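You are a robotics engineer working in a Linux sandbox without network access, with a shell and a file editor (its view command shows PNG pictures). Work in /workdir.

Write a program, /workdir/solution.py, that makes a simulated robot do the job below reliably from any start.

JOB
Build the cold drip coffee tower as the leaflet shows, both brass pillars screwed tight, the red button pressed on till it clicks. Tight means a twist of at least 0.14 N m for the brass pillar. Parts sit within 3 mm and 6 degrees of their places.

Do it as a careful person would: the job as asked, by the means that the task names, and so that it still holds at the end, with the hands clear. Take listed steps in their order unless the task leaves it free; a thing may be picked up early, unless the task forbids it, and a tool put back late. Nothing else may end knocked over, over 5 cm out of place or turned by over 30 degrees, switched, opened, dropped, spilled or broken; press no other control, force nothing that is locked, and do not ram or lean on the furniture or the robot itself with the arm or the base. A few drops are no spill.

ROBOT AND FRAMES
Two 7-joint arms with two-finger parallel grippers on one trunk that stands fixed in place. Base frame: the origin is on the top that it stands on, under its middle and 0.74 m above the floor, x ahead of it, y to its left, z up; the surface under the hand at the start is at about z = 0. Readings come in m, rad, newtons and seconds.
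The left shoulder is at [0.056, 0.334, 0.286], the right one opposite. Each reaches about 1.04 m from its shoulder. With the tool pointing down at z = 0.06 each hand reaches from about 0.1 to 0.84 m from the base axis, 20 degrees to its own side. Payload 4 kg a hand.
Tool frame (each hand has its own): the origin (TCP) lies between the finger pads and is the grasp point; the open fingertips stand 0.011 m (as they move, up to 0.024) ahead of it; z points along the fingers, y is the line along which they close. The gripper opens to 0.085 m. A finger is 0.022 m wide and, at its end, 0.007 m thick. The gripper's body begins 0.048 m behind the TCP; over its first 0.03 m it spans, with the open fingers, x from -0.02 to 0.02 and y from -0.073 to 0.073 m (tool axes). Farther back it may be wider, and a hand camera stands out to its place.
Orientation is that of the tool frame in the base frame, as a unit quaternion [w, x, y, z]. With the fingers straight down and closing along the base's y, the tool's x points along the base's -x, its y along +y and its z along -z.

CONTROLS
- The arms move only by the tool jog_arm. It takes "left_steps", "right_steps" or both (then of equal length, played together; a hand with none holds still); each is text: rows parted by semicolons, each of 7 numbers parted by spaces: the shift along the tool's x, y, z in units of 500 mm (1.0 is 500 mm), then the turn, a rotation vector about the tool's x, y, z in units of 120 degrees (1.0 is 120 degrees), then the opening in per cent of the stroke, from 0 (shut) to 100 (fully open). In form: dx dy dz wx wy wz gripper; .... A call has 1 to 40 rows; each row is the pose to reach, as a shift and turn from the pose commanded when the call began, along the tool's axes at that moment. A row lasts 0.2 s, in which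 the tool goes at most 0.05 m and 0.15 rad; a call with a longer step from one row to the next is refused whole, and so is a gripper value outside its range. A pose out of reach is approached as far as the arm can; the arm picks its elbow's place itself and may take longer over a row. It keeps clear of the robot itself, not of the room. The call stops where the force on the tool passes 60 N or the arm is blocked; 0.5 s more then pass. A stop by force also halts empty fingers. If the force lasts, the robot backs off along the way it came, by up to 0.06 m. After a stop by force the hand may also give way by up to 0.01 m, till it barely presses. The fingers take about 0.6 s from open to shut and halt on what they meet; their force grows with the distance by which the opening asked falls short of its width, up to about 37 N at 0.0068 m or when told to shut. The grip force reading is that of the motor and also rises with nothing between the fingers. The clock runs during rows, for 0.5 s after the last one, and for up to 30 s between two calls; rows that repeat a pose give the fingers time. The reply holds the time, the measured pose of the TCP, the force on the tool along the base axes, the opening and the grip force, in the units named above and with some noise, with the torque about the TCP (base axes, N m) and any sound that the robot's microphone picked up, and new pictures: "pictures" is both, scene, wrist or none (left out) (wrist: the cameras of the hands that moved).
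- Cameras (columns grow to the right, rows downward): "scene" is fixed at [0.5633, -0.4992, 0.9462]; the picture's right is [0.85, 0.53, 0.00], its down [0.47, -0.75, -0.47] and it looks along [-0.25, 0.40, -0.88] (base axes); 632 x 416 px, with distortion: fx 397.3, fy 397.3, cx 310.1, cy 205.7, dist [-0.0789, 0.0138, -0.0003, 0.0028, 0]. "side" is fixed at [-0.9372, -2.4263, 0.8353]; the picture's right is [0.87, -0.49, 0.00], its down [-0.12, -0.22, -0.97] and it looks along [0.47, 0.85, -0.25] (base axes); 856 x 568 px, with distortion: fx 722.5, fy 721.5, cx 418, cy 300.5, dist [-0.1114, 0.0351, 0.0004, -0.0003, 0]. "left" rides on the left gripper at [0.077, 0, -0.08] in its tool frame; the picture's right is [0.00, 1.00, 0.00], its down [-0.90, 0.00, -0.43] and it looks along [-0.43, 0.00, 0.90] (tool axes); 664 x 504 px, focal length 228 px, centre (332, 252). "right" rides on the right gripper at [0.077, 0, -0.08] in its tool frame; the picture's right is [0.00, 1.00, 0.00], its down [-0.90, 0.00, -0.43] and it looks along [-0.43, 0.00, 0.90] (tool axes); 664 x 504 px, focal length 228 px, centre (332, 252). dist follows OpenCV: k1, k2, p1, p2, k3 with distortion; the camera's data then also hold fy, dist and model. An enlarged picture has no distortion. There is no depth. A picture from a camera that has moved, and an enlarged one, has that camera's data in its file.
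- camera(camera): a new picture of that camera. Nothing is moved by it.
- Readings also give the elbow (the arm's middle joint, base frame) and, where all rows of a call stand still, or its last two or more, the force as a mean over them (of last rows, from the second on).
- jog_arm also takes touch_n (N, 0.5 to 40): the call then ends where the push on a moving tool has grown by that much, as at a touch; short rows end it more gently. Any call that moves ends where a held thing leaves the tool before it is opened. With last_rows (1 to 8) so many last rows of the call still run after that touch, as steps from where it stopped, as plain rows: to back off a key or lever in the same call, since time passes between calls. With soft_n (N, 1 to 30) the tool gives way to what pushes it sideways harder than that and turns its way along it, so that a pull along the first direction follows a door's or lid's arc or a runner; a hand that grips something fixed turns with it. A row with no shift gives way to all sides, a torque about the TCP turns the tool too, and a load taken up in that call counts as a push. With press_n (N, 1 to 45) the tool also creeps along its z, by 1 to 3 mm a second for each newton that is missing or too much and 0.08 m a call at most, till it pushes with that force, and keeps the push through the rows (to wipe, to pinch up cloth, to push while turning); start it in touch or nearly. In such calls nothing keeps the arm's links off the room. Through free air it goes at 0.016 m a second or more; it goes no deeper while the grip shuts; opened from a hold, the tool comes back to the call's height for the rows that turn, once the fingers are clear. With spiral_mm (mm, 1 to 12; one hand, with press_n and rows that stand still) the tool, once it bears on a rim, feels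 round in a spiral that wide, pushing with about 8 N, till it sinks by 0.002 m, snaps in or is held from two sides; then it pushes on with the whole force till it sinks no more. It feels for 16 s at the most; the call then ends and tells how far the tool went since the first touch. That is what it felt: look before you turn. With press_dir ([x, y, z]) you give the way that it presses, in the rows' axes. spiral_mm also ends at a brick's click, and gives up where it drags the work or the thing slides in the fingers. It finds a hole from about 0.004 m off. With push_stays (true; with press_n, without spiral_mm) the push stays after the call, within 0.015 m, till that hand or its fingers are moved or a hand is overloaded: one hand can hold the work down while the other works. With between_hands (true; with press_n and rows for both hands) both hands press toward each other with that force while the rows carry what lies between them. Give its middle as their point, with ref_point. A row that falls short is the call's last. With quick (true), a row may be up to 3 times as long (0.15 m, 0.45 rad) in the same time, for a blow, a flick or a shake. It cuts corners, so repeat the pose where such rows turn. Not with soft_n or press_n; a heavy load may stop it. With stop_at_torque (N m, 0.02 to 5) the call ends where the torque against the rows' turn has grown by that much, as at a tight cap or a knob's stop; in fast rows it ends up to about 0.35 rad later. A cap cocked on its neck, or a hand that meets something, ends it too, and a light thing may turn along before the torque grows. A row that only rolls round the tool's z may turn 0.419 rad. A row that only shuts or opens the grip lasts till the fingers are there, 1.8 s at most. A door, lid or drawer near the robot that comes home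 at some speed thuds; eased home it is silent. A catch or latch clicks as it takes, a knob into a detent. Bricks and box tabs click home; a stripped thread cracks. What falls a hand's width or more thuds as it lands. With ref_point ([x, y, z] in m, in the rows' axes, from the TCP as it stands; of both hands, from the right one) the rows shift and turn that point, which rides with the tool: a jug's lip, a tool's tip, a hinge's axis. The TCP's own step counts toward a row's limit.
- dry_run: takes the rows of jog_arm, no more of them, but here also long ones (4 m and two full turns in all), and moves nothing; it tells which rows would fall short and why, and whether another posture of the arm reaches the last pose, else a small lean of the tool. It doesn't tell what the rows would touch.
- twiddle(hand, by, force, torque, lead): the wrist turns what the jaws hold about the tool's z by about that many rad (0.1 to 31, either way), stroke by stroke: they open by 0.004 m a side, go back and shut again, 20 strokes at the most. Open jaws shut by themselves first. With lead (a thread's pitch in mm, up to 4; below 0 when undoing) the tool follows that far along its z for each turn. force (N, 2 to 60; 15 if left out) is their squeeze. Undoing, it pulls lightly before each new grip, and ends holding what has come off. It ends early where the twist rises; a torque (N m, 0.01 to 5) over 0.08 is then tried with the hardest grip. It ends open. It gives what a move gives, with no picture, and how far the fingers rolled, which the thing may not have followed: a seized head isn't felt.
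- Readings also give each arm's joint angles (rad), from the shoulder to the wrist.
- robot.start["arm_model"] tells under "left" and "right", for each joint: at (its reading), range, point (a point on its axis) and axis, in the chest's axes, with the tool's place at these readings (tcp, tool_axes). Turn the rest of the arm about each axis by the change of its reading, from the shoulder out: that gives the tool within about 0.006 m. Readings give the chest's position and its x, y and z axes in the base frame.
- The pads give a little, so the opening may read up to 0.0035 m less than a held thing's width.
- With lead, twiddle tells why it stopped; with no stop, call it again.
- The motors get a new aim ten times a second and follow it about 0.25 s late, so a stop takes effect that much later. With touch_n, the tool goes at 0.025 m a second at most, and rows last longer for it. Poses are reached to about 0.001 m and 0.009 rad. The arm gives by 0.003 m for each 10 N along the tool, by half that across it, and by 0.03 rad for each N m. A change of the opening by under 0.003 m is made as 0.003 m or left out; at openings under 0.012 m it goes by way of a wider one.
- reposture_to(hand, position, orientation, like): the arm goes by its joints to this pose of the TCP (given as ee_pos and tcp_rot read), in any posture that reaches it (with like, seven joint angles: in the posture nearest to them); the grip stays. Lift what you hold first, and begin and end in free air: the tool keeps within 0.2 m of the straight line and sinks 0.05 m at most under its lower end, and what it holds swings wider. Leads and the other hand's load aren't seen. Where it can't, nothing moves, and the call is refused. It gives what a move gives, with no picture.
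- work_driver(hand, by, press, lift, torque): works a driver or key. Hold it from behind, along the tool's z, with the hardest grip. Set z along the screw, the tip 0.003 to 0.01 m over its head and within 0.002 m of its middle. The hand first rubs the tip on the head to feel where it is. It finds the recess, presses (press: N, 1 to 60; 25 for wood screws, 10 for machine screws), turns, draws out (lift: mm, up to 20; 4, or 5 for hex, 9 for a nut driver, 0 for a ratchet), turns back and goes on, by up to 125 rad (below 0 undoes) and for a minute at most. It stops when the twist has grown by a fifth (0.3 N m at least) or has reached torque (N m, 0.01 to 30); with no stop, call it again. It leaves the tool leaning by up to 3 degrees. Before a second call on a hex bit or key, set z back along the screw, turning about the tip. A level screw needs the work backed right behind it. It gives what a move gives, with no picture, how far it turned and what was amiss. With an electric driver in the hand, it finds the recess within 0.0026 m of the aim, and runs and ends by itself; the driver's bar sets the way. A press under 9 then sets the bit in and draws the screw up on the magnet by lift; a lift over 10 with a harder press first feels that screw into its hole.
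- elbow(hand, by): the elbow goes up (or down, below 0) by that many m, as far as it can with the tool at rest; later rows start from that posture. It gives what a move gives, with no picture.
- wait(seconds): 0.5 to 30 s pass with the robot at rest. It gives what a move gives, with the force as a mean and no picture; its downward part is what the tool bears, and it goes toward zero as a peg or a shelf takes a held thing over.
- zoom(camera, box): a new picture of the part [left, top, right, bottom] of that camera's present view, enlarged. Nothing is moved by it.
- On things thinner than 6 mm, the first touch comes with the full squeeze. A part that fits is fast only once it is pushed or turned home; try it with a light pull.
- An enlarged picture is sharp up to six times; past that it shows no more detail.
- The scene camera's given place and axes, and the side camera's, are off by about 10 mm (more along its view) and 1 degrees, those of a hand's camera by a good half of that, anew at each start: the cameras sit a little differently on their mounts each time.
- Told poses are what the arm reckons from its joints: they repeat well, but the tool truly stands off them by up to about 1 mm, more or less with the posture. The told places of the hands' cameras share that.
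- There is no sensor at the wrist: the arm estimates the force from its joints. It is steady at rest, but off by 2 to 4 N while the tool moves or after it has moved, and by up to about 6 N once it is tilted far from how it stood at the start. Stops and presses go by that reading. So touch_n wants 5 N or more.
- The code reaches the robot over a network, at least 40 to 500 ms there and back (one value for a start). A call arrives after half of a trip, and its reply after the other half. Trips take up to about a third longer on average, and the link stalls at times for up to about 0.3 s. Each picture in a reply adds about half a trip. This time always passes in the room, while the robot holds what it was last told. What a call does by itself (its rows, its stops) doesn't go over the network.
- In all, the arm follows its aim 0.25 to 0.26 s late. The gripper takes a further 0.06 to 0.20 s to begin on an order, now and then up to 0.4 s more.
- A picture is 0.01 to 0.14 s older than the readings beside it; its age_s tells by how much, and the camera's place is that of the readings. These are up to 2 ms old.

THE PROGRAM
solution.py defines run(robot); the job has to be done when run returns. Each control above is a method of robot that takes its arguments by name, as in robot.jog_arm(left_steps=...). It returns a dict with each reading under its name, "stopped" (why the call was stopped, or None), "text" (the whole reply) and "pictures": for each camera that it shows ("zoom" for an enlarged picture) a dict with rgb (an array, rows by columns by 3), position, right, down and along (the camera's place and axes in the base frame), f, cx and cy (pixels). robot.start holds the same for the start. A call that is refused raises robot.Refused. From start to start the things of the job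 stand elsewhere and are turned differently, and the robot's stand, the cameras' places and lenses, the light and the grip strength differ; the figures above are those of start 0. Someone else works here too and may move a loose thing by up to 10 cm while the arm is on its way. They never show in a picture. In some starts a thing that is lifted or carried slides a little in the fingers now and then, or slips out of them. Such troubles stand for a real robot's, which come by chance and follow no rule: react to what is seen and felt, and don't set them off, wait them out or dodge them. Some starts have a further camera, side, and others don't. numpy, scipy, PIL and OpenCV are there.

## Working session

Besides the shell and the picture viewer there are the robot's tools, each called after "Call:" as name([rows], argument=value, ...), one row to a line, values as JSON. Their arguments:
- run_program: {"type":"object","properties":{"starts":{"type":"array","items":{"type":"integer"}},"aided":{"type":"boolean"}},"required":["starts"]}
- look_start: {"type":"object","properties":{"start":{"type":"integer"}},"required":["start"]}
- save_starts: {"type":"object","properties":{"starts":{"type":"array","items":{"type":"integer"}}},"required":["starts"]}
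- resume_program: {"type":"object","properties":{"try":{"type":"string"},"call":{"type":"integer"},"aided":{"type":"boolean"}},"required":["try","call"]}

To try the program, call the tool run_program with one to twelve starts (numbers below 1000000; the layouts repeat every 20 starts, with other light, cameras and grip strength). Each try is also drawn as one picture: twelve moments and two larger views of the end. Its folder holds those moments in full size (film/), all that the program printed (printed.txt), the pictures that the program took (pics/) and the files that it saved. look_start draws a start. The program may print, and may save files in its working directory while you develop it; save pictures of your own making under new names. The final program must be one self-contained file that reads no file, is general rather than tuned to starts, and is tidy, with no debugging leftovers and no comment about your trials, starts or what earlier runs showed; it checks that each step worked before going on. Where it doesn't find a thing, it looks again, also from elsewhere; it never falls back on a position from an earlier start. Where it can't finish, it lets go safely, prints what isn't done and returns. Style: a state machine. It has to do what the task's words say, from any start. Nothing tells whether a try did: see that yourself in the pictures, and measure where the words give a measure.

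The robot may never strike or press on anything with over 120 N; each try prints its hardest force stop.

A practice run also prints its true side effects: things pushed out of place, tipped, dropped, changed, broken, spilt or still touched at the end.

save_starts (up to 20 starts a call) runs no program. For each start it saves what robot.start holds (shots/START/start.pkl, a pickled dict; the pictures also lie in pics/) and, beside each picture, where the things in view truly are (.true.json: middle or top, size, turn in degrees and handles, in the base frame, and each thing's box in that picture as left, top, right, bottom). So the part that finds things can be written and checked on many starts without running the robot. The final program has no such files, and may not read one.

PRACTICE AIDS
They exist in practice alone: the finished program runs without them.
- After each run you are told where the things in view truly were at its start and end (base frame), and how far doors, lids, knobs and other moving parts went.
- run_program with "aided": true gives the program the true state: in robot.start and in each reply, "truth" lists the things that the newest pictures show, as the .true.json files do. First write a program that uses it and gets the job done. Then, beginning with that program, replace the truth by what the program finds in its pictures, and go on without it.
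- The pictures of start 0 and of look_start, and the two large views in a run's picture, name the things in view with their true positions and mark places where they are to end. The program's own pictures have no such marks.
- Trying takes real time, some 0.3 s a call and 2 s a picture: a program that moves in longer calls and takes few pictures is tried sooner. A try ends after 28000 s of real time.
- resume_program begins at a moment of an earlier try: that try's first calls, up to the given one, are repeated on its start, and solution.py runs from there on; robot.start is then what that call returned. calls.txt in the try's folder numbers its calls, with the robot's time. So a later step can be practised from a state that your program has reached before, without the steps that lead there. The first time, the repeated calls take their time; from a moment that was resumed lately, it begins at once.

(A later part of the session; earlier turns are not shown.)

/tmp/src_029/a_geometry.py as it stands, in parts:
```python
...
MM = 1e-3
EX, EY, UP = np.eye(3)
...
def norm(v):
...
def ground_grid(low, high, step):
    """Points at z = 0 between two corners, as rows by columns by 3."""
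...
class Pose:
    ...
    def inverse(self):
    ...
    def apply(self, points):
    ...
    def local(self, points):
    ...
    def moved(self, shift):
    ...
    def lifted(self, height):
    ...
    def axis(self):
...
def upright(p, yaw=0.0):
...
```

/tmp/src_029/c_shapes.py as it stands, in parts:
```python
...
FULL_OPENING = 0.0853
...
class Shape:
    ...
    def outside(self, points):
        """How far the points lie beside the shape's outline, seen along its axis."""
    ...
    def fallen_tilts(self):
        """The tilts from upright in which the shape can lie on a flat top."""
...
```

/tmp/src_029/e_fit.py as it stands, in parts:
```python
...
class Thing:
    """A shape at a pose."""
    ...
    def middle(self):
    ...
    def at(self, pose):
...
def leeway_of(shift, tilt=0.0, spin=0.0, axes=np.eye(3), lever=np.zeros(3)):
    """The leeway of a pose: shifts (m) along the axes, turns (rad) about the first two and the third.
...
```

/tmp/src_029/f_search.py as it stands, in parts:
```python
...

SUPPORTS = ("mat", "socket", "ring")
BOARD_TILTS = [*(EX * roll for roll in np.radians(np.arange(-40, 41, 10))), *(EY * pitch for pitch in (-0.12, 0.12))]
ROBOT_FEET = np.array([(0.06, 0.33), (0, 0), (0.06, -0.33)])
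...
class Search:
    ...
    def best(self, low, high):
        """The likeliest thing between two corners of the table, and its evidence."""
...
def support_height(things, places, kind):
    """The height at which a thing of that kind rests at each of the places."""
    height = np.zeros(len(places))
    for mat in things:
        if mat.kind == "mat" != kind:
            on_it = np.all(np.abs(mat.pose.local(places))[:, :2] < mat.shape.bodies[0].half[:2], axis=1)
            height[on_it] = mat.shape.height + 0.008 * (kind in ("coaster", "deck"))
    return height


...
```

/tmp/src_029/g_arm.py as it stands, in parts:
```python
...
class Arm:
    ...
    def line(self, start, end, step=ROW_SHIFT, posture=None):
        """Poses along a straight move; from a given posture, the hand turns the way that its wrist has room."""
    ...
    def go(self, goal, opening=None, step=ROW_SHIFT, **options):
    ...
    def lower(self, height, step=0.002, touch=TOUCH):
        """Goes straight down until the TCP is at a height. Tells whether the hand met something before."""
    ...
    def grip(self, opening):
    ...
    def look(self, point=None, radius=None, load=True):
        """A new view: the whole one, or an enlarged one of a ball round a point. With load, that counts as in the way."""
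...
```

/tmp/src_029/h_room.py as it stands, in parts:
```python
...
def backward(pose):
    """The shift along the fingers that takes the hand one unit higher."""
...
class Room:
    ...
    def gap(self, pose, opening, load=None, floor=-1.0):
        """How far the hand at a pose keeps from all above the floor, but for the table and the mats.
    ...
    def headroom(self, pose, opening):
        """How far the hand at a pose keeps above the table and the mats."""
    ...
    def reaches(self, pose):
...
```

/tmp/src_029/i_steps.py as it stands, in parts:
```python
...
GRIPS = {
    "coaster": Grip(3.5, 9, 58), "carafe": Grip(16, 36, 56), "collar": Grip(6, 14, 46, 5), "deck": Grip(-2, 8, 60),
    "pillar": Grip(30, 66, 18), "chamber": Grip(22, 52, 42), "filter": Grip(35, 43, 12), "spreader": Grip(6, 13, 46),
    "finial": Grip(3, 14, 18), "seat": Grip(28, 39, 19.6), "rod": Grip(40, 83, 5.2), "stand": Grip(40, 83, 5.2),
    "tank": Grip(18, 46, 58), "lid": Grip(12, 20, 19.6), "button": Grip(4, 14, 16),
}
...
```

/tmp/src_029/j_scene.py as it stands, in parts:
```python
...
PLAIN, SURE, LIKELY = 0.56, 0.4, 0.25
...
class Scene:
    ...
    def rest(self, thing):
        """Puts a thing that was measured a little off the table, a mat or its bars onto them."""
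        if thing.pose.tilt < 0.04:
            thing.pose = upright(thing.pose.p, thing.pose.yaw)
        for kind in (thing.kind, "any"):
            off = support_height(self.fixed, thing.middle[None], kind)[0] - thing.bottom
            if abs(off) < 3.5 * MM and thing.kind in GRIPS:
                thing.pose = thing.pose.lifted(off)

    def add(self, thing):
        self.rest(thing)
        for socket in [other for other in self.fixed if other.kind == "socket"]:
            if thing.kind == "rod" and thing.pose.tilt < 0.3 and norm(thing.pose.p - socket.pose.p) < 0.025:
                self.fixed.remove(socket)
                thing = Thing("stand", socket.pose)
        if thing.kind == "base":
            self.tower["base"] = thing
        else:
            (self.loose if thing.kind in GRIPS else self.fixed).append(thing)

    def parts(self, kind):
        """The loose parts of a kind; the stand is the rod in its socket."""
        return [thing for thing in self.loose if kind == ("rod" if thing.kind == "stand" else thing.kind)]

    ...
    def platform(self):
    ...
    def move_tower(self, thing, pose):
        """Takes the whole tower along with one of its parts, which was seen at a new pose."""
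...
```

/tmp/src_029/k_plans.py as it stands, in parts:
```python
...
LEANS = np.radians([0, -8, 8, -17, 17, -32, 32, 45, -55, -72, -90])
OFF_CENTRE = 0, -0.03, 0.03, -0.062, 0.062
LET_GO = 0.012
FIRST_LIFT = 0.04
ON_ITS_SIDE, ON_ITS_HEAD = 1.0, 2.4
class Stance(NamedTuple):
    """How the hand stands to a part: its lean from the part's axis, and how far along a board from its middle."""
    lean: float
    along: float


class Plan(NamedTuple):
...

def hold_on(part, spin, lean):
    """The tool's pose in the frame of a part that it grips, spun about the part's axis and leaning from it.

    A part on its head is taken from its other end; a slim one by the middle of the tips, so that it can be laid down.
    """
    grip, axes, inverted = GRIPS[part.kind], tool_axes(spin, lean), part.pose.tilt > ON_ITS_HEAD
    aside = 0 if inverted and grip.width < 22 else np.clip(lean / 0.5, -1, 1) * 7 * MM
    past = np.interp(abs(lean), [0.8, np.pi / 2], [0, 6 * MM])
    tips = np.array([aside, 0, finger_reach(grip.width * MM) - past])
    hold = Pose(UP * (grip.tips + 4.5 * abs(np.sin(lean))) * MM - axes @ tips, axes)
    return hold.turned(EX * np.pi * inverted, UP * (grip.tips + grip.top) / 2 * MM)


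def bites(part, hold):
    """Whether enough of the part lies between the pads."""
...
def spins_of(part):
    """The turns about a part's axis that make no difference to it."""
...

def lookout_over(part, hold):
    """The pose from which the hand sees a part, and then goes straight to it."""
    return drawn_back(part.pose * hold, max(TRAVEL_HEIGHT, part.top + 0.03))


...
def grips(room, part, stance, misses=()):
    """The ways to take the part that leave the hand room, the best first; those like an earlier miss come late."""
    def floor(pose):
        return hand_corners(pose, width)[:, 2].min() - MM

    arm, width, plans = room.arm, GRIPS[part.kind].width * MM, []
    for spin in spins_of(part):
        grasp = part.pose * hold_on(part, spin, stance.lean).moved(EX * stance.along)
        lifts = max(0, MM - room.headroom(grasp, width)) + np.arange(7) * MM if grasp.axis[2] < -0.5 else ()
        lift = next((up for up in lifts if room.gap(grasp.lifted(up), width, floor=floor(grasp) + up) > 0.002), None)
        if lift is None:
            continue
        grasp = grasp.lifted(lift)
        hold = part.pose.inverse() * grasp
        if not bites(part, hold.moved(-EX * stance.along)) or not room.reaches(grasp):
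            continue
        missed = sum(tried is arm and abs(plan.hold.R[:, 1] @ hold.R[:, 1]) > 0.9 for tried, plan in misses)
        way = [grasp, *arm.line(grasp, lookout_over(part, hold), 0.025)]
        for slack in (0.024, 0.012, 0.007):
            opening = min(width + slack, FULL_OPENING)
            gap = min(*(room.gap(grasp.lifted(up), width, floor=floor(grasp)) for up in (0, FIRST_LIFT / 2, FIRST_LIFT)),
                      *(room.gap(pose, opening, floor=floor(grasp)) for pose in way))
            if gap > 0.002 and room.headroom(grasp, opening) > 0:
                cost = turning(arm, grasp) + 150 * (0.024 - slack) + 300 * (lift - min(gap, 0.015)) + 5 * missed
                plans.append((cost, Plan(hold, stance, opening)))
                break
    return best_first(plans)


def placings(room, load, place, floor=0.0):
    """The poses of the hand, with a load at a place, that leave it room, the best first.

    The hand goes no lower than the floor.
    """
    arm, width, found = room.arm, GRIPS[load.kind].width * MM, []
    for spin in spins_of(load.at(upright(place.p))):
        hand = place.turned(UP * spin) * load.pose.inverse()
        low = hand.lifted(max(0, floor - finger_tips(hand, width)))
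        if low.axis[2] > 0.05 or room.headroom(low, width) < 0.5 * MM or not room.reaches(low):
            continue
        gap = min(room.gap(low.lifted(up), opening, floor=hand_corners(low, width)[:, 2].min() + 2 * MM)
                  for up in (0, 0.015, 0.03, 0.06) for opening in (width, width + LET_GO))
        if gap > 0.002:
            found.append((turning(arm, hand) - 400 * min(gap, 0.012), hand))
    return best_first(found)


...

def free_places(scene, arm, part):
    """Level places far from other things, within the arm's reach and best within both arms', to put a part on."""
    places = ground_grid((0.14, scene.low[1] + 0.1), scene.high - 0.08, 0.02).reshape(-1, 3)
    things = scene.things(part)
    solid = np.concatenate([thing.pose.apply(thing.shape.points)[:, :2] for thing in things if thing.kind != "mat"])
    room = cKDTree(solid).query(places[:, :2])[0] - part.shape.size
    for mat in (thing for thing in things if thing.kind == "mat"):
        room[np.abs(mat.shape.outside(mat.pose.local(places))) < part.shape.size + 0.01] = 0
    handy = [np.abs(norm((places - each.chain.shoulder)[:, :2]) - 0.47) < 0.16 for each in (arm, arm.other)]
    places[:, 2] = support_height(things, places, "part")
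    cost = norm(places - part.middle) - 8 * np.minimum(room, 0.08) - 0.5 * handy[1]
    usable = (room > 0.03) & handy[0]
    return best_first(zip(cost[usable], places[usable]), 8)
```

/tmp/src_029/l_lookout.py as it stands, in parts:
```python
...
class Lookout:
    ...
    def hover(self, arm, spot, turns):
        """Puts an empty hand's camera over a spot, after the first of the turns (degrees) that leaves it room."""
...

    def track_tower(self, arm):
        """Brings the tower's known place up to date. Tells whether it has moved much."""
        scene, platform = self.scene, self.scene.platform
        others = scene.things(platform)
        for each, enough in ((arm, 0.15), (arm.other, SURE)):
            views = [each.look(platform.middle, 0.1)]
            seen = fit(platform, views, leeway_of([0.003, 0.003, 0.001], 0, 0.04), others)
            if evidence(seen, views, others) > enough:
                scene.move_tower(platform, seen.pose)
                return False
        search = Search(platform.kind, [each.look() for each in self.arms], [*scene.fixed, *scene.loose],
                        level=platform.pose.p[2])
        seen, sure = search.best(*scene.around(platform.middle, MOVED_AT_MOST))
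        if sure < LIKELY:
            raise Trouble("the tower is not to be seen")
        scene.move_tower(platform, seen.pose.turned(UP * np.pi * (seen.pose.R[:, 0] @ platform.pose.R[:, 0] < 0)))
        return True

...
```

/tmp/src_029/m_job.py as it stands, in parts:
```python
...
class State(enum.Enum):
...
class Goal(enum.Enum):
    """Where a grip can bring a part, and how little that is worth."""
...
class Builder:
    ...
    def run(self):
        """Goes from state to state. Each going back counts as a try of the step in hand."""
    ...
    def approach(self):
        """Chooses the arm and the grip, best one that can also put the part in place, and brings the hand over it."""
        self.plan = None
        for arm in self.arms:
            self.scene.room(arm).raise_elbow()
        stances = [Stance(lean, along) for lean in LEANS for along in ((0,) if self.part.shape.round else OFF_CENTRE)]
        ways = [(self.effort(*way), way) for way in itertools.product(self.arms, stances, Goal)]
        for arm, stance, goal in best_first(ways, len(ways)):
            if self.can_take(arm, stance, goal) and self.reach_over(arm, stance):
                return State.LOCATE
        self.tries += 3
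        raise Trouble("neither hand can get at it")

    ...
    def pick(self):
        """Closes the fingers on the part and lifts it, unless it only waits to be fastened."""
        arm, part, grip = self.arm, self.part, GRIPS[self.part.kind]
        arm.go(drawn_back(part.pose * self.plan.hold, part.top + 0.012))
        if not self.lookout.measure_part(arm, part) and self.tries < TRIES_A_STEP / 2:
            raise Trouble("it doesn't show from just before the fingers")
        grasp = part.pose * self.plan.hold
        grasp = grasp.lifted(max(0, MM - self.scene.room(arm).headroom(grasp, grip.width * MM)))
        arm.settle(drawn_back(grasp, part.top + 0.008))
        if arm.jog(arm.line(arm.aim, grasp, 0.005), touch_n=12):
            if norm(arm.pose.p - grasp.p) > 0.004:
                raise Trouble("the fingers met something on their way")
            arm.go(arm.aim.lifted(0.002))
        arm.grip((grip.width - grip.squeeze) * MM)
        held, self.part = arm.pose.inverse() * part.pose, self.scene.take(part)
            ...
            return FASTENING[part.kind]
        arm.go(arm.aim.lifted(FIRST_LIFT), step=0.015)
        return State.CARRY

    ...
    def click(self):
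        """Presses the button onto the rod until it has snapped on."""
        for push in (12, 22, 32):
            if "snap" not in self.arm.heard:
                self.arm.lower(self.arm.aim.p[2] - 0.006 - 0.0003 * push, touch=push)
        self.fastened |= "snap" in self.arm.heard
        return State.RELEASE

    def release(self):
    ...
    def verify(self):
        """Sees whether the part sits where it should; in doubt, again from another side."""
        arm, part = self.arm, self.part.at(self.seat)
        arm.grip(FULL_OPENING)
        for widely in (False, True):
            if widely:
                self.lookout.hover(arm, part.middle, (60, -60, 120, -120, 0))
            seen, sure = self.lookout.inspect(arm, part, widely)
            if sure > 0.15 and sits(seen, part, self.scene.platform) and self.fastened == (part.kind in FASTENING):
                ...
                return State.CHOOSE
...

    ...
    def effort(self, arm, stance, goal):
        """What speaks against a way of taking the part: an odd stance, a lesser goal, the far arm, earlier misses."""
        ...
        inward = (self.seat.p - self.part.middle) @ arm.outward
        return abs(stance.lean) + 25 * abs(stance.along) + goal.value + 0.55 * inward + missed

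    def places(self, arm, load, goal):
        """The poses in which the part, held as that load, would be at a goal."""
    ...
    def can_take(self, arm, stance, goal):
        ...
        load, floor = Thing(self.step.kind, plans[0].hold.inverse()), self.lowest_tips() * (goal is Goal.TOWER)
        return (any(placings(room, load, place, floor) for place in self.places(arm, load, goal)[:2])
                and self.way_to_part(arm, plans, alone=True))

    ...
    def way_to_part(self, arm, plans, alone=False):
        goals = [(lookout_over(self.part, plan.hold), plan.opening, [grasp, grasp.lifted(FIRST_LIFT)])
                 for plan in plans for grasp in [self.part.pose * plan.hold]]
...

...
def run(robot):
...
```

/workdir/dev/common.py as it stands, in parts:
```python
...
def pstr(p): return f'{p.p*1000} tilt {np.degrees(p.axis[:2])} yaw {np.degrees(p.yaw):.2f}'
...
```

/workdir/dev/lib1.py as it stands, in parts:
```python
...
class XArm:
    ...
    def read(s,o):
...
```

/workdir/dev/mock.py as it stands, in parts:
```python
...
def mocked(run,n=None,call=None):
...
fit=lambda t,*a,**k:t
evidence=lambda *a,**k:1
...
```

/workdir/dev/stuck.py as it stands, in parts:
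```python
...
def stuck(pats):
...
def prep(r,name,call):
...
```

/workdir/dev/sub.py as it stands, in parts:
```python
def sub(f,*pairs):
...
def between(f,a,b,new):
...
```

View /workdir/dev/t.png

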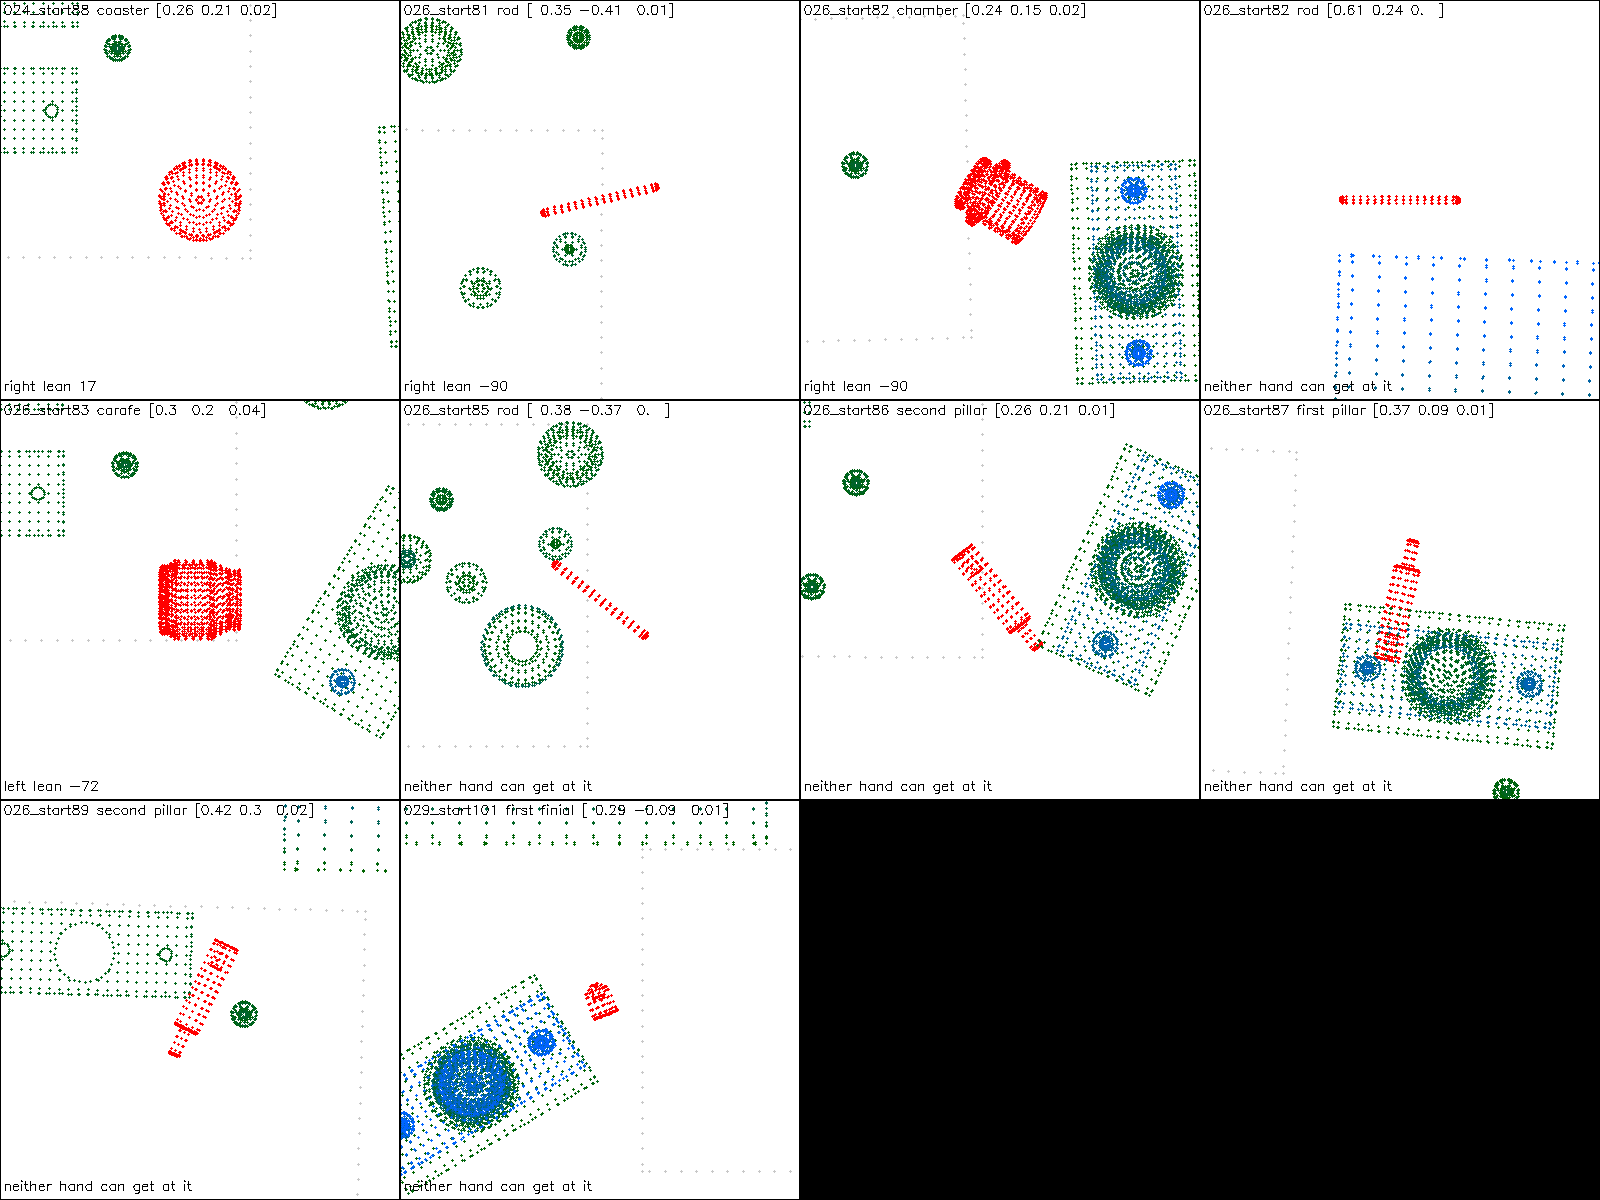

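```bash
cd /workdir; cat dev/sub.py; cat > /tmp/e1.py <<'E'
exec(open('dev/sub.py').read())
sub('src/j_scene.py','''        """Puts a thing that was measured a little off the table, a mat or its bars onto them."""
        if thing.pose.tilt < 0.04:
            thing.pose = upright(thing.pose.p, thing.pose.yaw)
        for kind in (thing.kind, "any"):
            off = support_height(self.fixed, thing.middle[None], kind)[0] - thing.bottom
            if abs(off) < 3.5 * MM and thing.kind in GRIPS:
                thing.pose = thing.pose.lifted(off)
''','''        """Puts a thing that was measured a little off the table, a mat or its bars onto them.

        So too one that was measured farther off, if it stands with nothing else near to rest on.
        """
        part, tilt = thing.kind in GRIPS, thing.pose.tilt
        alone = part and thing.kind not in ON_BARS and tilt < 0.15 and self.clearance(thing, thing.middle[None])[0] > 0
        if tilt < 0.04 or alone:
            thing.pose = upright(thing.pose.p, thing.pose.yaw)
        for kind in (thing.kind, "any") * part:
            off = support_height(self.fixed, thing.middle[None], kind)[0] - thing.bottom
            if abs(off) < 3.5 * MM or alone:
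                thing.pose = thing.pose.lifted(off)

    def clearance(self, part, places):
        """How far the part, at each of the places, keeps from all else as seen from above; on a mat's edge, not at all."""
        things = self.things(part)
        solid = [thing.pose.apply(thing.shape.points)[:, :2] for thing in things if thing.kind != "mat"]
        room = cKDTree(np.concatenate([ROBOT_FEET, *solid])).query(places[:, :2])[0] - part.shape.size
        for mat in (thing for thing in things if thing.kind == "mat"):
            room[np.abs(mat.shape.outside(mat.pose.local(places))) < part.shape.size + 0.006] = 0
        return room
''')
sub('src/f_search.py','''0.008 * (kind in ("coaster", "deck"))''','''0.008 * (kind in ON_BARS)''')
sub('src/f_search.py','''SUPPORTS = ("mat", "socket", "ring")
''','''SUPPORTS = "mat", "socket", "ring"
ON_BARS = "coaster", "deck"
''')
sub('src/k_plans.py','''    things = scene.things(part)
    solid = np.concatenate([thing.pose.apply(thing.shape.points)[:, :2] for thing in things if thing.kind != "mat"])
    room = cKDTree(solid).query(places[:, :2])[0] - part.shape.size
    for mat in (thing for thing in things if thing.kind == "mat"):
        room[np.abs(mat.shape.outside(mat.pose.local(places))) < part.shape.size + 0.01] = 0
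''','''    room = scene.clearance(part, places)
''')
sub('src/k_plans.py','support_height(things, places, "part")','support_height(scene.fixed, places, "part")')
sub('src/k_plans.py','''OFF_CENTRE = 0,''','''LEANS_IF_LYING = np.radians([-44, -63, -108, -122, -135])
OFF_CENTRE = 0,''')
sub('src/k_plans.py','''its lean from the part's axis, and how far along a board from its middle."""''','''its lean from the part's axis, and how far along the part from its usual grip."""''')
sub('src/k_plans.py','''def hold_on(part, spin, lean):''','''def stances_to(part):
    """The stances to try. A part that lies on its side has more of them, and a long one is also taken by its foot."""
    leans, shifts = LEANS, (0,) if part.shape.round else OFF_CENTRE
    if part.shape.round and ON_ITS_SIDE < part.pose.tilt < ON_ITS_HEAD:
        leans = *LEANS, *LEANS_IF_LYING
        shifts = (0, -GRIPS[part.kind].tips * MM) if part.kind in ("pillar", "rod") else (0,)
    return [Stance(lean, along) for lean in leans for along in shifts]


def hold_on(part, spin, lean):''')
sub('src/k_plans.py','''    for spin in spins_of(part):
        grasp = part.pose * hold_on(part, spin, stance.lean).moved(EX * stance.along)
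''','''    shift = stance.along * (UP if part.shape.round else EX)
    for spin in spins_of(part):
        grasp = part.pose * hold_on(part, spin, stance.lean).moved(shift)
''')
sub('src/k_plans.py','hold.moved(-EX * stance.along)','hold.moved(-shift)')
sub('src/m_job.py','''        stances = [Stance(lean, along) for lean in LEANS for along in ((0,) if self.part.shape.round else OFF_CENTRE)]
        ways = [(self.effort(*way), way) for way in itertools.product(self.arms, stances, Goal)]
''','''        ways = [(self.effort(*way), way) for way in itertools.product(self.arms, stances_to(self.part), Goal)]
''')
sub('src/m_job.py','''        """Presses the button onto the rod until it has snapped on."""
        for push in (12, 22, 32):
            if "snap" not in self.arm.heard:
                self.arm.lower(self.arm.aim.p[2] - 0.006 - 0.0003 * push, touch=push)
        self.fastened |= "snap" in self.arm.heard
        return State.RELEASE
''','''        """Presses the button onto the rod until it has snapped on. If it doesn't, it is put down and taken anew."""
        arm = self.arm
        for push in (12, 22, 32):
            if "snap" not in arm.heard:
                arm.lower(arm.aim.p[2] - 0.006 - 0.0003 * push, touch=push)
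        self.fastened |= "snap" in arm.heard
        if self.fastened:
            return State.RELEASE
        arm.go(arm.aim.lifted(FIRST_LIFT), step=0.01)
        return State.SET_DOWN
''')
sub('src/m_job.py','''        """Sees whether the part sits where it should; in doubt, again from another side."""
        arm, part = self.arm, self.part.at(self.seat)
        arm.grip(FULL_OPENING)
        for widely in (False, True):
            if widely:
                self.lookout.hover(arm, part.middle, (60, -60, 120, -120, 0))
''','''        """Sees whether the part sits where it should; in doubt, again from another side, as the tower stands now."""
        arm, part = self.arm, self.part.at(self.seat)
        on_tower = self.scene.platform.pose.inverse() * self.seat
        arm.grip(FULL_OPENING)
        for widely in (False, True):
            if widely:
                self.lookout.hover(arm, part.middle, (60, -60, 120, -120, 0))
                self.lookout.track_tower(arm)
                self.seat = part.pose = self.scene.platform.pose * on_tower
''')
E
python3 /tmp/e1.py; OMP_NUM_THREADS=1 python3 dev/stuck.py '026_*' '029_start101'
```

```text
def sub(f,*pairs):
    f=f if f[0]=='/' else '/workdir/'+f; s=open(f).read()
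    for a,b in zip(pairs[::2],pairs[1::2]):
        assert s.count(a)==1,(f,s.count(a),a); s=s.replace(a,b)
    open(f,'w').write(s)
def between(f,a,b,new):
    f=f if f[0]=='/' else '/workdir/'+f; s=open(f).read(); i=s.index(a); j=s.index(b,i) if b else len(s); open(f,'w').write(s[:i]+new+s[j:])
026_start81 rod 627 [ 0.35  -0.409  0.011] tilt 91 bottom 8.0 right lean -90 16s
026_start82 chamber 349 [0.239 0.148 0.025] tilt 99 bottom 0.0 right lean -90 30s
026_start82 rod 591 [0.613 0.24  0.001] tilt 96 bottom -5.5 neither hand can get at it 9s
026_start83 carafe 203 [0.299 0.196 0.036] tilt 93 bottom 8.0 left lean -63 5s
026_start85 rod 764 [ 0.375 -0.369  0.002] tilt 86 bottom -4.2 neither hand can get at it 17s
026_start86 second pillar 361 [0.262 0.208 0.01 ] tilt 92 bottom 0.0 neither hand can get at it 41s
026_start87 first pillar 293 [0.371 0.093 0.009] tilt 90 bottom 0.0 neither hand can get at it 49s
026_start89 second pillar 341 [0.422 0.297 0.017] tilt 90 bottom 8.0 neither hand can get at it 14s
029_start101 first finial 337 [ 0.293 -0.091  0.009] tilt 88 bottom 0.0 neither hand can get at it 29s
```

```bash
cd /workdir; cat > /tmp/e2.py <<'E'
exec(open('dev/sub.py').read())
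sub('src/l_lookout.py','''    def track_tower(self, arm):
        """Brings the tower's known place up to date. Tells whether it has moved much."""
        scene, platform = self.scene, self.scene.platform
        others = scene.things(platform)
        for each, enough in ((arm, 0.15), (arm.other, SURE)):
            views = [each.look(platform.middle, 0.1)]
            seen = fit(platform, views, leeway_of([0.003, 0.003, 0.001], 0, 0.04), others)
            if evidence(seen, views, others) > enough:
                scene.move_tower(platform, seen.pose)
                return False
''','''    def refit_tower(self, arm, enough, *new_parts):
        """Corrects the tower's known place a little, if it shows there with enough evidence. Tells whether it does."""
        platform = self.scene.platform
        views, others = [arm.look(platform.middle, 0.1)], [*self.scene.things(platform), *new_parts]
        seen = fit(platform, views, leeway_of([0.003, 0.003, 0.001], 0, 0.04), others)
        shows = evidence(seen, views, others) > enough
        if shows:
            self.scene.move_tower(platform, seen.pose)
        return shows

    def track_tower(self, arm):
        """Brings the tower's known place up to date. Tells whether it has moved much."""
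        scene, platform = self.scene, self.scene.platform
        if self.refit_tower(arm, 0.15) or self.refit_tower(arm.other, SURE):
            return False
''')
sub('src/m_job.py','self.lookout.track_tower(arm)\n                self.seat','self.lookout.refit_tower(arm, LIKELY, part)\n                self.seat')
E
python3 /tmp/e2.py; echo 'Lookout.refit_tower=lambda *a:True' >> dev/mock.py; cat > /tmp/m2.py <<'E'
import sys; _A=sys.argv[1:]; __name__='x'
exec(open('/workdir/dev/stuck.py').read())
b=prep(_A[0],_A[1],int(_A[2])); p=b.part; w=GRIPS[p.kind].width*MM
for arm in b.arms:
  room=b.scene.room(arm,p,alone=True)
  for st in stances_to(p):
    pl=grips(room,p,st); best=[]
    sh=st.along*UP
    for spin in spins_of(p):
        g=p.pose*hold_on(p,spin,st.lean).moved(sh)
        if g.axis[2]<-.5:
            lift=max(0,MM-room.headroom(g,w)); g=g.lifted(lift); best.append((round(room.gap(g,w)*1e3,1),round(lift*1e3,1),bool(bites(p,(p.pose.inverse()*g).moved(-sh))),bool(room.reaches(g))))
    ok=[x for x in best if x[2]]
    if ok: 
        load=pl and Thing(p.kind,pl[0].hold.inverse())
        print(arm.side,round(np.degrees(st.lean)),st.along,len(pl),max(ok),pl and [sum(bool(placings(room,load,q)) for q in b.places(arm,load,g)[:2]) for g in Goal],pl and bool(b.way_to_part(arm,pl,alone=True)))
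E
OMP_NUM_THREADS=1 python3 /tmp/m2.py 026_start86 "second pillar" 361 & OMP_NUM_THREADS=1 python3 /tmp/m2.py 029_start101 "first finial" 337 > /tmp/o1; wait; cat /tmp/o1;  OMP_NUM_THREADS=1 python3 /tmp/m2.py 026_start89 "second pillar" 341
```

```text
right 45 0 0 (np.float64(-20.7), np.float64(6.7), True, False) [] []
right -55 0 0 (np.float64(-26.0), np.float64(5.1), True, True) [] []
right -72 0 0 (np.float64(-20.7), np.float64(2.7), True, True) [] []
right -72 -0.03 0 (np.float64(-14.8), np.float64(5.5), True, True) [] []
right -90 0 0 (np.float64(0.8), np.float64(4.5), True, True) [] []
right -90 -0.03 1 (np.float64(5.6), np.float64(4.2), True, True) [0, 0, 0] True
right -44 0 0 (np.float64(-20.2), np.float64(6.9), True, False) [] []
right -63 0 0 (np.float64(-25.6), np.float64(4.0), True, True) [] []
right -63 -0.03 0 (np.float64(-28.9), np.float64(5.4), True, True) [] []
right -108 0 2 (np.float64(15.9), np.float64(4.0), True, True) [0, 0, 0] True
right -122 0 1 (np.float64(20.7), np.float64(3.2), True, True) [0, 0, 0] False
left 45 0 0 (np.float64(-20.7), np.float64(6.7), True, False) [] []
left -55 0 0 (np.float64(-26.0), np.float64(5.1), True, False) [] []
left -72 0 0 (np.float64(-20.7), np.float64(2.7), True, False) [] []
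left -72 -0.03 0 (np.float64(-14.8), np.float64(5.5), True, True) [] []
left -90 0 0 (np.float64(0.8), np.float64(4.5), True, False) [] []
left -90 -0.03 0 (np.float64(5.6), np.float64(4.2), True, False) [] []
left -44 0 0 (np.float64(-20.2), np.float64(6.9), True, False) [] []
left -63 0 0 (np.float64(-25.6), np.float64(4.0), True, False) [] []
left -63 -0.03 0 (np.float64(-28.9), np.float64(5.4), True, True) [] []
left -108 0 2 (np.float64(15.9), np.float64(4.0), True, True) [0, 0, 0] True
left -122 0 1 (np.float64(20.7), np.float64(3.2), True, True) [0, 0, 0] True
right -72 0 0 (np.float64(-11.9), np.float64(0.3), True, True) [] []
right -90 0 0 (np.float64(-5.5), np.float64(3.1), True, True) [] []
right -63 0 0 (np.float64(1.8), np.float64(1.7), True, True) [] []
right -108 0 0 (np.float64(-9.7), np.float64(4.1), True, False) [] []
right -122 0 0 (np.float64(-9.4), 0.0, True, False) [] []
right -135 0 0 (np.float64(-0.7), 0.0, True, False) [] []
left -72 0 0 (np.float64(-11.9), np.float64(0.3), True, True) [] []
left -90 0 0 (np.float64(-5.5), np.float64(3.1), True, True) [] []
left -63 0 0 (np.float64(1.8), np.float64(1.7), True, True) [] []
left -108 0 0 (np.float64(-9.7), np.float64(4.1), True, True) [] []
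left -122 0 0 (np.float64(-9.4), 0.0, True, True) [] []
left -135 0 0 (np.float64(-0.7), 0.0, True, True) [] []
right 32 0 0 (np.float64(-2.7), np.float64(10.2), True, False) [] []
right 32 -0.03 0 (np.float64(-4.8), np.float64(9.9), True, False) [] []
right 45 0 0 (np.float64(-2.6), np.float64(7.6), True, False) [] []
right 45 -0.03 0 (np.float64(-4.1), np.float64(7.4), True, True) [] []
right -55 0 0 (np.float64(-2.8), np.float64(6.2), True, True) [] []
right -55 -0.03 0 (np.float64(-1.4), np.float64(6.0), True, True) [] []
right -72 0 0 (np.float64(-3.3), np.float64(3.7), True, True) [] []
right -72 -0.03 0 (np.float64(1.4), np.float64(5.8), True, True) [] []
right -90 0 0 (np.float64(-3.5), np.float64(3.2), True, True) [] []
right -90 -0.03 0 (np.float64(0.8), np.float64(2.9), True, True) [] []
right -44 0 0 (np.float64(-2.6), np.float64(7.9), True, False) [] []
right -44 -0.03 0 (np.float64(-4.5), np.float64(7.6), True, True) [] []
right -63 0 0 (np.float64(-3.0), np.float64(5.1), True, True) [] []
right -63 -0.03 0 (np.float64(-0.8), np.float64(4.9), True, True) [] []
right -108 0 0 (np.float64(-2.4), np.float64(4.0), True, True) [] []
right -108 -0.03 1 (np.float64(3.1), np.float64(3.8), True, True) [0, 0, 0] True
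right -122 0 0 (np.float64(-3.2), np.float64(2.0), True, False) [] []
right -122 -0.03 0 (np.float64(1.4), np.float64(1.8), True, False) [] []
right -135 0 0 (np.float64(-11.9), np.float64(2.0), True, False) [] []
right -135 -0.03 0 (np.float64(-31.9), np.float64(1.7), True, False) [] []
left 32 0 0 (np.float64(-2.7), np.float64(10.2), True, False) [] []
left 32 -0.03 0 (np.float64(-4.8), np.float64(9.9), True, False) [] []
left 45 0 0 (np.float64(-2.6), np.float64(7.6), True, False) [] []
left 45 -0.03 0 (np.float64(-4.1), np.float64(7.4), True, False) [] []
left -55 0 0 (np.float64(-2.8), np.float64(6.2), True, False) [] []
left -55 -0.03 0 (np.float64(-1.4), np.float64(6.0), True, False) [] []
left -72 0 0 (np.float64(-3.3), np.float64(3.7), True, False) [] []
left -72 -0.03 0 (np.float64(1.4), np.float64(5.8), True, True) [] []
left -90 0 0 (np.float64(-3.5), np.float64(3.2), True, True) [] []
left -90 -0.03 0 (np.float64(0.8), np.float64(2.9), True, True) [] []
left -44 0 0 (np.float64(-2.6), np.float64(7.9), True, False) [] []
left -44 -0.03 0 (np.float64(-4.5), np.float64(7.6), True, False) [] []
left -63 0 0 (np.float64(-3.0), np.float64(5.1), True, False) [] []
left -63 -0.03 0 (np.float64(-0.8), np.float64(4.9), True, False) [] []
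left -108 0 0 (np.float64(-2.4), np.float64(4.0), True, True) [] []
left -108 -0.03 1 (np.float64(3.1), np.float64(3.8), True, True) [0, 0, 0] True
left -122 0 0 (np.float64(-3.2), np.float64(2.0), True, True) [] []
left -122 -0.03 0 (np.float64(1.4), np.float64(1.8), True, True) [] []
left -135 0 0 (np.float64(-11.9), np.float64(2.0), True, False) [] []
left -135 -0.03 0 (np.float64(-31.9), np.float64(1.7), True, False) [] []
```

```bash
cd /workdir; cat > /tmp/m3.py <<'E'
import sys; _A=sys.argv[1:]; __name__='x'
exec(open('/workdir/dev/stuck.py').read())
b=prep(_A[0],_A[1],int(_A[2])); p=b.part; w=GRIPS[p.kind].width*MM
arm=b.arms[1]; room=b.scene.room(arm,p,alone=True); print(np.degrees(p.shape.fallen_tilts()))
for st in stances_to(p):
    pl=grips(room,p,st)
    if pl:
        load=Thing(p.kind,pl[0].hold.inverse()); P=b.places(arm,load,Goal.LYING); print(st,len(P),free_places(b.scene,arm,p)[:2])
        for q in P[:2]:
            h=q*load.pose.inverse(); print(pstr(q),h.axis,room.headroom(h,w),room.gap(h,w),room.reaches(h))
E
OMP_NUM_THREADS=1 python3 /tmp/m3.py 026_start86 "second pillar" 361
```

```text
[90.]
Stance(lean=np.float64(-1.8849555921538759), along=0) 8 [array([ 0.16, -0.02,  0.  ]), array([0.14, 0.  , 0.  ])]
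[116.5   -20.      9.971] tilt [57.296  0.   ] yaw 90.00 [ 0.309  0.    -0.951] 0.006816456258446065 -0.019771200195951036 False
[96.5    0.     9.971] tilt [57.296  0.   ] yaw 90.00 [ 0.309  0.    -0.951] 0.006816456258446065 -0.0384607689274941 False
Stance(lean=np.float64(-2.129301687433082), along=0) 8 [array([ 0.16, -0.02,  0.  ]), array([0.14, 0.  , 0.  ])]
[116.5   -20.      9.999] tilt [57.296  0.   ] yaw 90.00 [ 0.53   0.    -0.848] 0.005523486653778394 -0.06270561770006836 False
[96.5    0.     9.999] tilt [57.296  0.   ] yaw 90.00 [ 0.53   0.    -0.848] 0.005523486653778394 -0.07872920769331293 False
```

```bash
cd /workdir; cat > /tmp/e3.py <<'E'
exec(open('dev/sub.py').read())
between('src/k_plans.py','def free_places',None,'''def free_places(scene, arm, part):
    """A few level places to put a part on: far from other things, most of all from tall ones, and from each other,
    within the arm's reach and best within both arms'."""
    places = ground_grid((0.14, scene.low[1] + 0.1), scene.high - 0.08, 0.02).reshape(-1, 3)
    places[:, 2] = support_height(scene.fixed, places, "part")
    room, room_above = scene.clearance(part, places), scene.clearance(part, places, 0.08)
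    handy = [np.abs(norm((places - each.chain.shoulder)[:, :2]) - 0.47) < 0.16 for each in (arm, arm.other)]
    cost = norm(places - part.middle) - 8 * np.minimum(room, 0.06) - 8 * np.minimum(room_above, 0.16) - 0.3 * handy[1]
    usable, chosen = (room > 0.03) & handy[0], []
    for place in places[usable][np.argsort(cost[usable])]:
        if len(chosen) < 6 and all(norm(place - other) > 0.06 for other in chosen):
            chosen.append(place)
    return chosen
''')
sub('src/j_scene.py','''    def clearance(self, part, places):
        """How far the part, at each of the places, keeps from all else as seen from above; on a mat's edge, not at all."""
        things = self.things(part)
        solid = [thing.pose.apply(thing.shape.points)[:, :2] for thing in things if thing.kind != "mat"]
        room = cKDTree(np.concatenate([ROBOT_FEET, *solid])).query(places[:, :2])[0] - part.shape.size
''','''    def clearance(self, part, places, height=0.0):
        """How far the part, at each of the places and seen from above, keeps from all that rises over a height.

        On a mat's edge it has no room at all.
        """
        things = [thing for thing in self.things(part) if thing.top > height]
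        solid = [thing.pose.apply(thing.shape.points)[:, :2] for thing in things if thing.kind != "mat"]
        room = cKDTree(np.concatenate([ROBOT_FEET, *solid])).query(places[:, :2])[0] - part.shape.size
''')
sub('src/m_job.py','self.places(arm, load, goal)[:2]','self.places(arm, load, goal)[:3]')
E
python3 /tmp/e3.py; OMP_NUM_THREADS=1 python3 dev/stuck.py '026_start8[69]' '029_start101'
```

```text
026_start86 second pillar 361 [0.262 0.208 0.01 ] tilt 92 bottom 0.0 left lean -108 33s
026_start89 second pillar 341 [0.422 0.297 0.017] tilt 90 bottom 8.0 left lean -108 12s
029_start101 first finial 337 [ 0.293 -0.091  0.009] tilt 88 bottom 0.0 neither hand can get at it 30s
```

```bash
cd /workdir; cat > /tmp/e4.py <<'E'
exec(open('dev/sub.py').read())
sub('src/k_plans.py','''    """How the hand stands to a part: its lean from the part's axis, and how far along the part from its usual grip."""
    lean: float
    along: float
''','''    """How the hand stands to a part: its lean from the part's axis, how far along the part from its usual grip,
    and the least gap that the boxes round it keep from other things."""
    lean: float
    along: float
    gap: float
''','''    return [Stance(lean, along) for lean in leans for along in shifts]''','''    return [Stance(*each) for each in itertools.product(leans, shifts, (ROOMY, SNUG))]''',
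'''LET_GO = 0.012
''','''ROOMY, SNUG = 0.002, -0.001
LET_GO = 0.012
''','''floor=floor(grasp) + up) > 0.002), None)''','''floor=floor(grasp) + up) > stance.gap), None)''',
'''            if gap > 0.002 and room.headroom''','''            if gap > stance.gap and room.headroom''','''        if gap > 0.002:
''','''        if gap > ROOMY:
''')
sub('src/m_job.py','''        return abs(stance.lean) + 25 * abs(stance.along) + goal.value + 0.55 * inward + missed''','''        odd = abs(stance.lean) + 25 * abs(stance.along) + 6 * (stance.gap == SNUG)
        return odd + goal.value + 0.55 * inward + missed''')
E
python3 /tmp/e4.py; OMP_NUM_THREADS=1 python3 dev/stuck.py '029_start101'; cat dev/mock_all.py
```

```text
029_start101 first finial 337 [ 0.293 -0.091  0.009] tilt 88 bottom 0.0 neither hand can get at it 59s
"""mock_all.py [runs..]: plans every layout"""
import sys; _A=sys.argv[1:]
exec(open('/workdir/dev/mock.py').read())
RUNS=_A or ['013_start0']+[r.split('/')[-1] for r in sorted(glob.glob('/workdir/runs/02[01]_start*'))]+[f'019_start{i}' for i in(2,5,9,16)]
import io,contextlib,multiprocessing as mp
def one(r):
    f=io.StringIO(); t0=time.process_time()
    with contextlib.redirect_stdout(f):
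        b=mocked(r,0); b.run()
    L=f.getvalue().split('\n'); odd=[l.strip() for l in L if l and not(l.startswith('  ') and 'lean 0 -> ' in l and ('LOCATE' in l or 'ALIGN' in l))]
    return f'{r} rows {b.robot.rows} cpu {time.process_time()-t0:.0f}: '+' | '.join(odd).replace('approach ','a:').replace('carry ','c:').replace(' -> LOCATE','').replace(' -> ALIGN','').replace(' yaw ',' y').replace(' lean ',' L').replace(' left',' l').replace(' right',' r').replace('The tower is built.','OK')
with mp.Pool(2) as p:
    for o in p.imap(one,RUNS): print(o,flush=True)
```

```bash
cd /workdir; sed -i 's/  for st in stances_to(p):/  for st in [s for s in stances_to(p) if s.gap<0]:/' /tmp/m2.py; OMP_NUM_THREADS=1 python3 /tmp/m2.py 029_start101 "first finial" 337; cat > /tmp/m4.py <<'E'
import sys; _A=sys.argv[1:]; __name__='x'
exec(open('/workdir/dev/stuck.py').read())
b=prep('029_start101','first finial',337); p=b.part; w=18*MM
for arm in b.arms:
  room=b.scene.room(arm,p,alone=True)
  for lean in (-55,-63,-68,-72):
    for spin in spins_of(p):
        g=p.pose*hold_on(p,spin,np.radians(lean))
        if g.axis[2]>-.5: continue
        lift=max(0,MM-room.headroom(g,w)); g=g.lifted(lift); h=p.pose.inverse()*g
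        if room.gap(g,w)>-.002: print(arm.side,lean,round(np.degrees(spin)),round(lift*1e3,1),bites(p,h),[round(room.gap(g.lifted(u),w)*1e3,1) for u in(0,.02,.04)],[round(room.gap(q,.025)*1e3,1) for q in [g,*arm.line(g,lookout_over(p,h),.025)]])
E
OMP_NUM_THREADS=1 python3 /tmp/m4.py
```

```text
right -72 0 0 (np.float64(-11.9), np.float64(0.3), True, True) [] []
right -90 0 0 (np.float64(-5.5), np.float64(3.1), True, True) [] []
right -63 0 0 (np.float64(1.8), np.float64(1.7), True, True) [] []
right -108 0 0 (np.float64(-9.7), np.float64(4.1), True, False) [] []
right -122 0 0 (np.float64(-9.4), 0.0, True, False) [] []
right -135 0 0 (np.float64(-0.7), 0.0, True, False) [] []
left -72 0 0 (np.float64(-11.9), np.float64(0.3), True, True) [] []
left -90 0 0 (np.float64(-5.5), np.float64(3.1), True, True) [] []
left -63 0 0 (np.float64(1.8), np.float64(1.7), True, True) [] []
left -108 0 0 (np.float64(-9.7), np.float64(4.1), True, True) [] []
left -122 0 0 (np.float64(-9.4), 0.0, True, True) [] []
left -135 0 0 (np.float64(-0.7), 0.0, True, True) [] []
right -55 -151 2.9 False [np.float64(-0.3), np.float64(2.6), np.float64(-6.1)] [np.float64(-0.3), np.float64(2.4), np.float64(0.7), np.float64(-0.9), np.float64(-0.9), np.float64(0.6), np.float64(0.2), np.float64(-1.5)]
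right -55 -141 5.6 False [np.float64(-1.9), np.float64(2.4), np.float64(-0.6)] [np.float64(-1.9), np.float64(-3.8), np.float64(-5.0), np.float64(-5.0), np.float64(-4.4), np.float64(-6.3), np.float64(-8.3), np.float64(-10.3)]
right -55 199 5.6 False [np.float64(1.3), np.float64(4.5), np.float64(-4.6)] [np.float64(1.3), np.float64(5.2), np.float64(5.2), np.float64(6.9), np.float64(6.9), np.float64(7.0), np.float64(7.7), np.float64(7.7)]
right -63 -151 1.7 True [np.float64(1.8), np.float64(-5.4), np.float64(-6.3)] [np.float64(1.8), np.float64(3.0), np.float64(2.2), np.float64(10.3), np.float64(18.8), np.float64(28.4), np.float64(30.0)]
right -68 -121 7.7 False [np.float64(6.9), np.float64(16.8), np.float64(10.2)] [np.float64(6.9), np.float64(6.1), np.float64(6.7), np.float64(5.1), np.float64(5.1), np.float64(5.4), np.float64(4.2), np.float64(4.1)]
right -72 -121 7.2 False [np.float64(10.4), np.float64(16.9), np.float64(10.2)] [np.float64(9.7), np.float64(17.8), np.float64(17.8), np.float64(18.6), np.float64(19.9), np.float64(20.7), np.float64(21.9)]
right -72 -111 11.6 False [np.float64(2.2), np.float64(11.9), np.float64(17.1)] [np.float64(2.2), np.float64(2.2), np.float64(-0.0), np.float64(-0.0), np.float64(-1.2), np.float64(-2.5), np.float64(0.8), np.float64(1.3)]
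left -55 -151 2.9 False [np.float64(-0.3), np.float64(2.6), np.float64(-6.1)] [np.float64(-0.3), np.float64(2.4), np.float64(0.7), np.float64(-0.9), np.float64(-0.9), np.float64(0.6), np.float64(0.2), np.float64(-1.5)]
left -55 -141 5.6 False [np.float64(-1.9), np.float64(2.4), np.float64(-0.6)] [np.float64(-1.9), np.float64(-3.8), np.float64(-5.0), np.float64(-5.0), np.float64(-4.4), np.float64(-6.3), np.float64(-8.3), np.float64(-10.3)]
left -55 199 5.6 False [np.float64(1.3), np.float64(4.5), np.float64(-4.6)] [np.float64(1.3), np.float64(5.2), np.float64(5.2), np.float64(6.9), np.float64(6.9), np.float64(7.0), np.float64(7.7), np.float64(7.7)]
left -63 -151 1.7 True [np.float64(1.8), np.float64(-5.4), np.float64(-6.3)] [np.float64(1.8), np.float64(3.0), np.float64(2.2), np.float64(10.3), np.float64(18.8), np.float64(28.4), np.float64(30.0)]
left -68 -121 7.7 False [np.float64(6.9), np.float64(16.8), np.float64(10.2)] [np.float64(6.9), np.float64(6.1), np.float64(6.7), np.float64(5.1), np.float64(5.1), np.float64(5.4), np.float64(4.2), np.float64(4.1)]
left -72 -121 7.2 False [np.float64(10.4), np.float64(16.9), np.float64(10.2)] [np.float64(9.7), np.float64(17.8), np.float64(17.8), np.float64(18.6), np.float64(19.9), np.float64(20.7), np.float64(21.9)]
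left -72 -111 11.6 False [np.float64(2.2), np.float64(11.9), np.float64(17.1)] [np.float64(2.2), np.float64(2.2), np.float64(-0.0), np.float64(-0.0), np.float64(-1.2), np.float64(-2.5), np.float64(0.8), np.float64(1.3)]
```

```bash
cd /workdir; cat > /tmp/e5.py <<'E'
exec(open('dev/sub.py').read())
sub('src/k_plans.py','''def lookout_over(part, hold):''','''def picked_up(part, grasp, height=FIRST_LIFT):
    """The hand's pose when it has raised a part: straight up, or a fallen one back along the fingers."""
    return grasp.moved(height * (backward(grasp) if part.pose.tilt > ON_ITS_SIDE else UP))


def lookout_over(part, hold):''',
'''            gap = min(*(room.gap(grasp.lifted(up), width, floor=floor(grasp)) for up in (0, FIRST_LIFT / 2, FIRST_LIFT)),
                      *(room.gap(pose, opening, floor=floor(grasp)) for pose in way))
''','''            gap = min(gap_out, *(room.gap(pose, opening, floor=floor(grasp)) for pose in way_in))
''','''        way = [grasp, *arm.line(grasp, lookout_over(part, hold), 0.025)]
''','''        way_in = [grasp, *arm.line(grasp, lookout_over(part, hold), 0.025)]
        gap_out = min(room.gap(picked_up(part, grasp, up), width, floor=floor(grasp)) for up in np.linspace(0, FIRST_LIFT, 3))
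''')
sub('src/m_job.py','[grasp, grasp.lifted(FIRST_LIFT)])','[grasp, picked_up(self.part, grasp)])','arm.go(arm.aim.lifted(FIRST_LIFT), step=0.015)','arm.go(picked_up(part, arm.aim), step=0.015)')
E
python3 /tmp/e5.py; cat > /tmp/m5.py <<'E'
import sys; _A=sys.argv[1:]; __name__='x'
exec(open('/workdir/dev/stuck.py').read()); VERBOSE=1
b=mocked(_A[0],call=int(_A[1])); n=len(b.scene.tower); ch=b.choose
def choose():
    if len(b.scene.tower)>n: return State.DONE
    return ch()
b.choose=choose; b.run()
E
OMP_NUM_THREADS=1 python3 /tmp/m5.py 029_start101 337 & OMP_NUM_THREADS=1 python3 /tmp/m5.py 026_start89 341 > /tmp/o1; wait; cat /tmp/o1
```

```text
  approach first finial right yaw -158 lean 25 -> LOCATE [34.8s]
  carry first finial right yaw -81 lean 63 -> ALIGN [0.6s]Traceback (most recent call last):
  File "/tmp/m5.py", line 7, in <module>
    b.choose=choose; b.run()
                     ~~~~~^^
  File "/workdir/src/m_job.py", line 38, in run
    following = getattr(self, state.name.lower())()
  File "<string>", line 50, in f
  File "/workdir/src/m_job.py", line 80, in search
    thing = self.lookout.find_anew(self.step.kind, self.part)
  File "/workdir/src/l_lookout.py", line 201, in find_anew
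    return self.seek(kind, views, scene.low, scene.high, scene.things(), fallen=True)
           ~~~~~~~~~^^^^^^^^^^^^^^^^^^^^^^^^^^^^^^^^^^^^^^^^^^^^^^^^^^^^^^^^^^^^^^^^^
  File "/workdir/src/l_lookout.py", line 112, in seek
    thing, sure = Search(kind, views, others, fallen, level).best(low, high)
                  ~~~~~~^^^^^^^^^^^^^^^^^^^^^^^^^^^^^^^^^^^^
  File "/workdir/src/f_search.py", line 71, in __init__
    unexplained = np.float32((view.free == FAR) & (view.depth_before(blocks) == FAR))
                              ^^^^^^^^^
AttributeError: 'NoneType' object has no attribute 'free'
```

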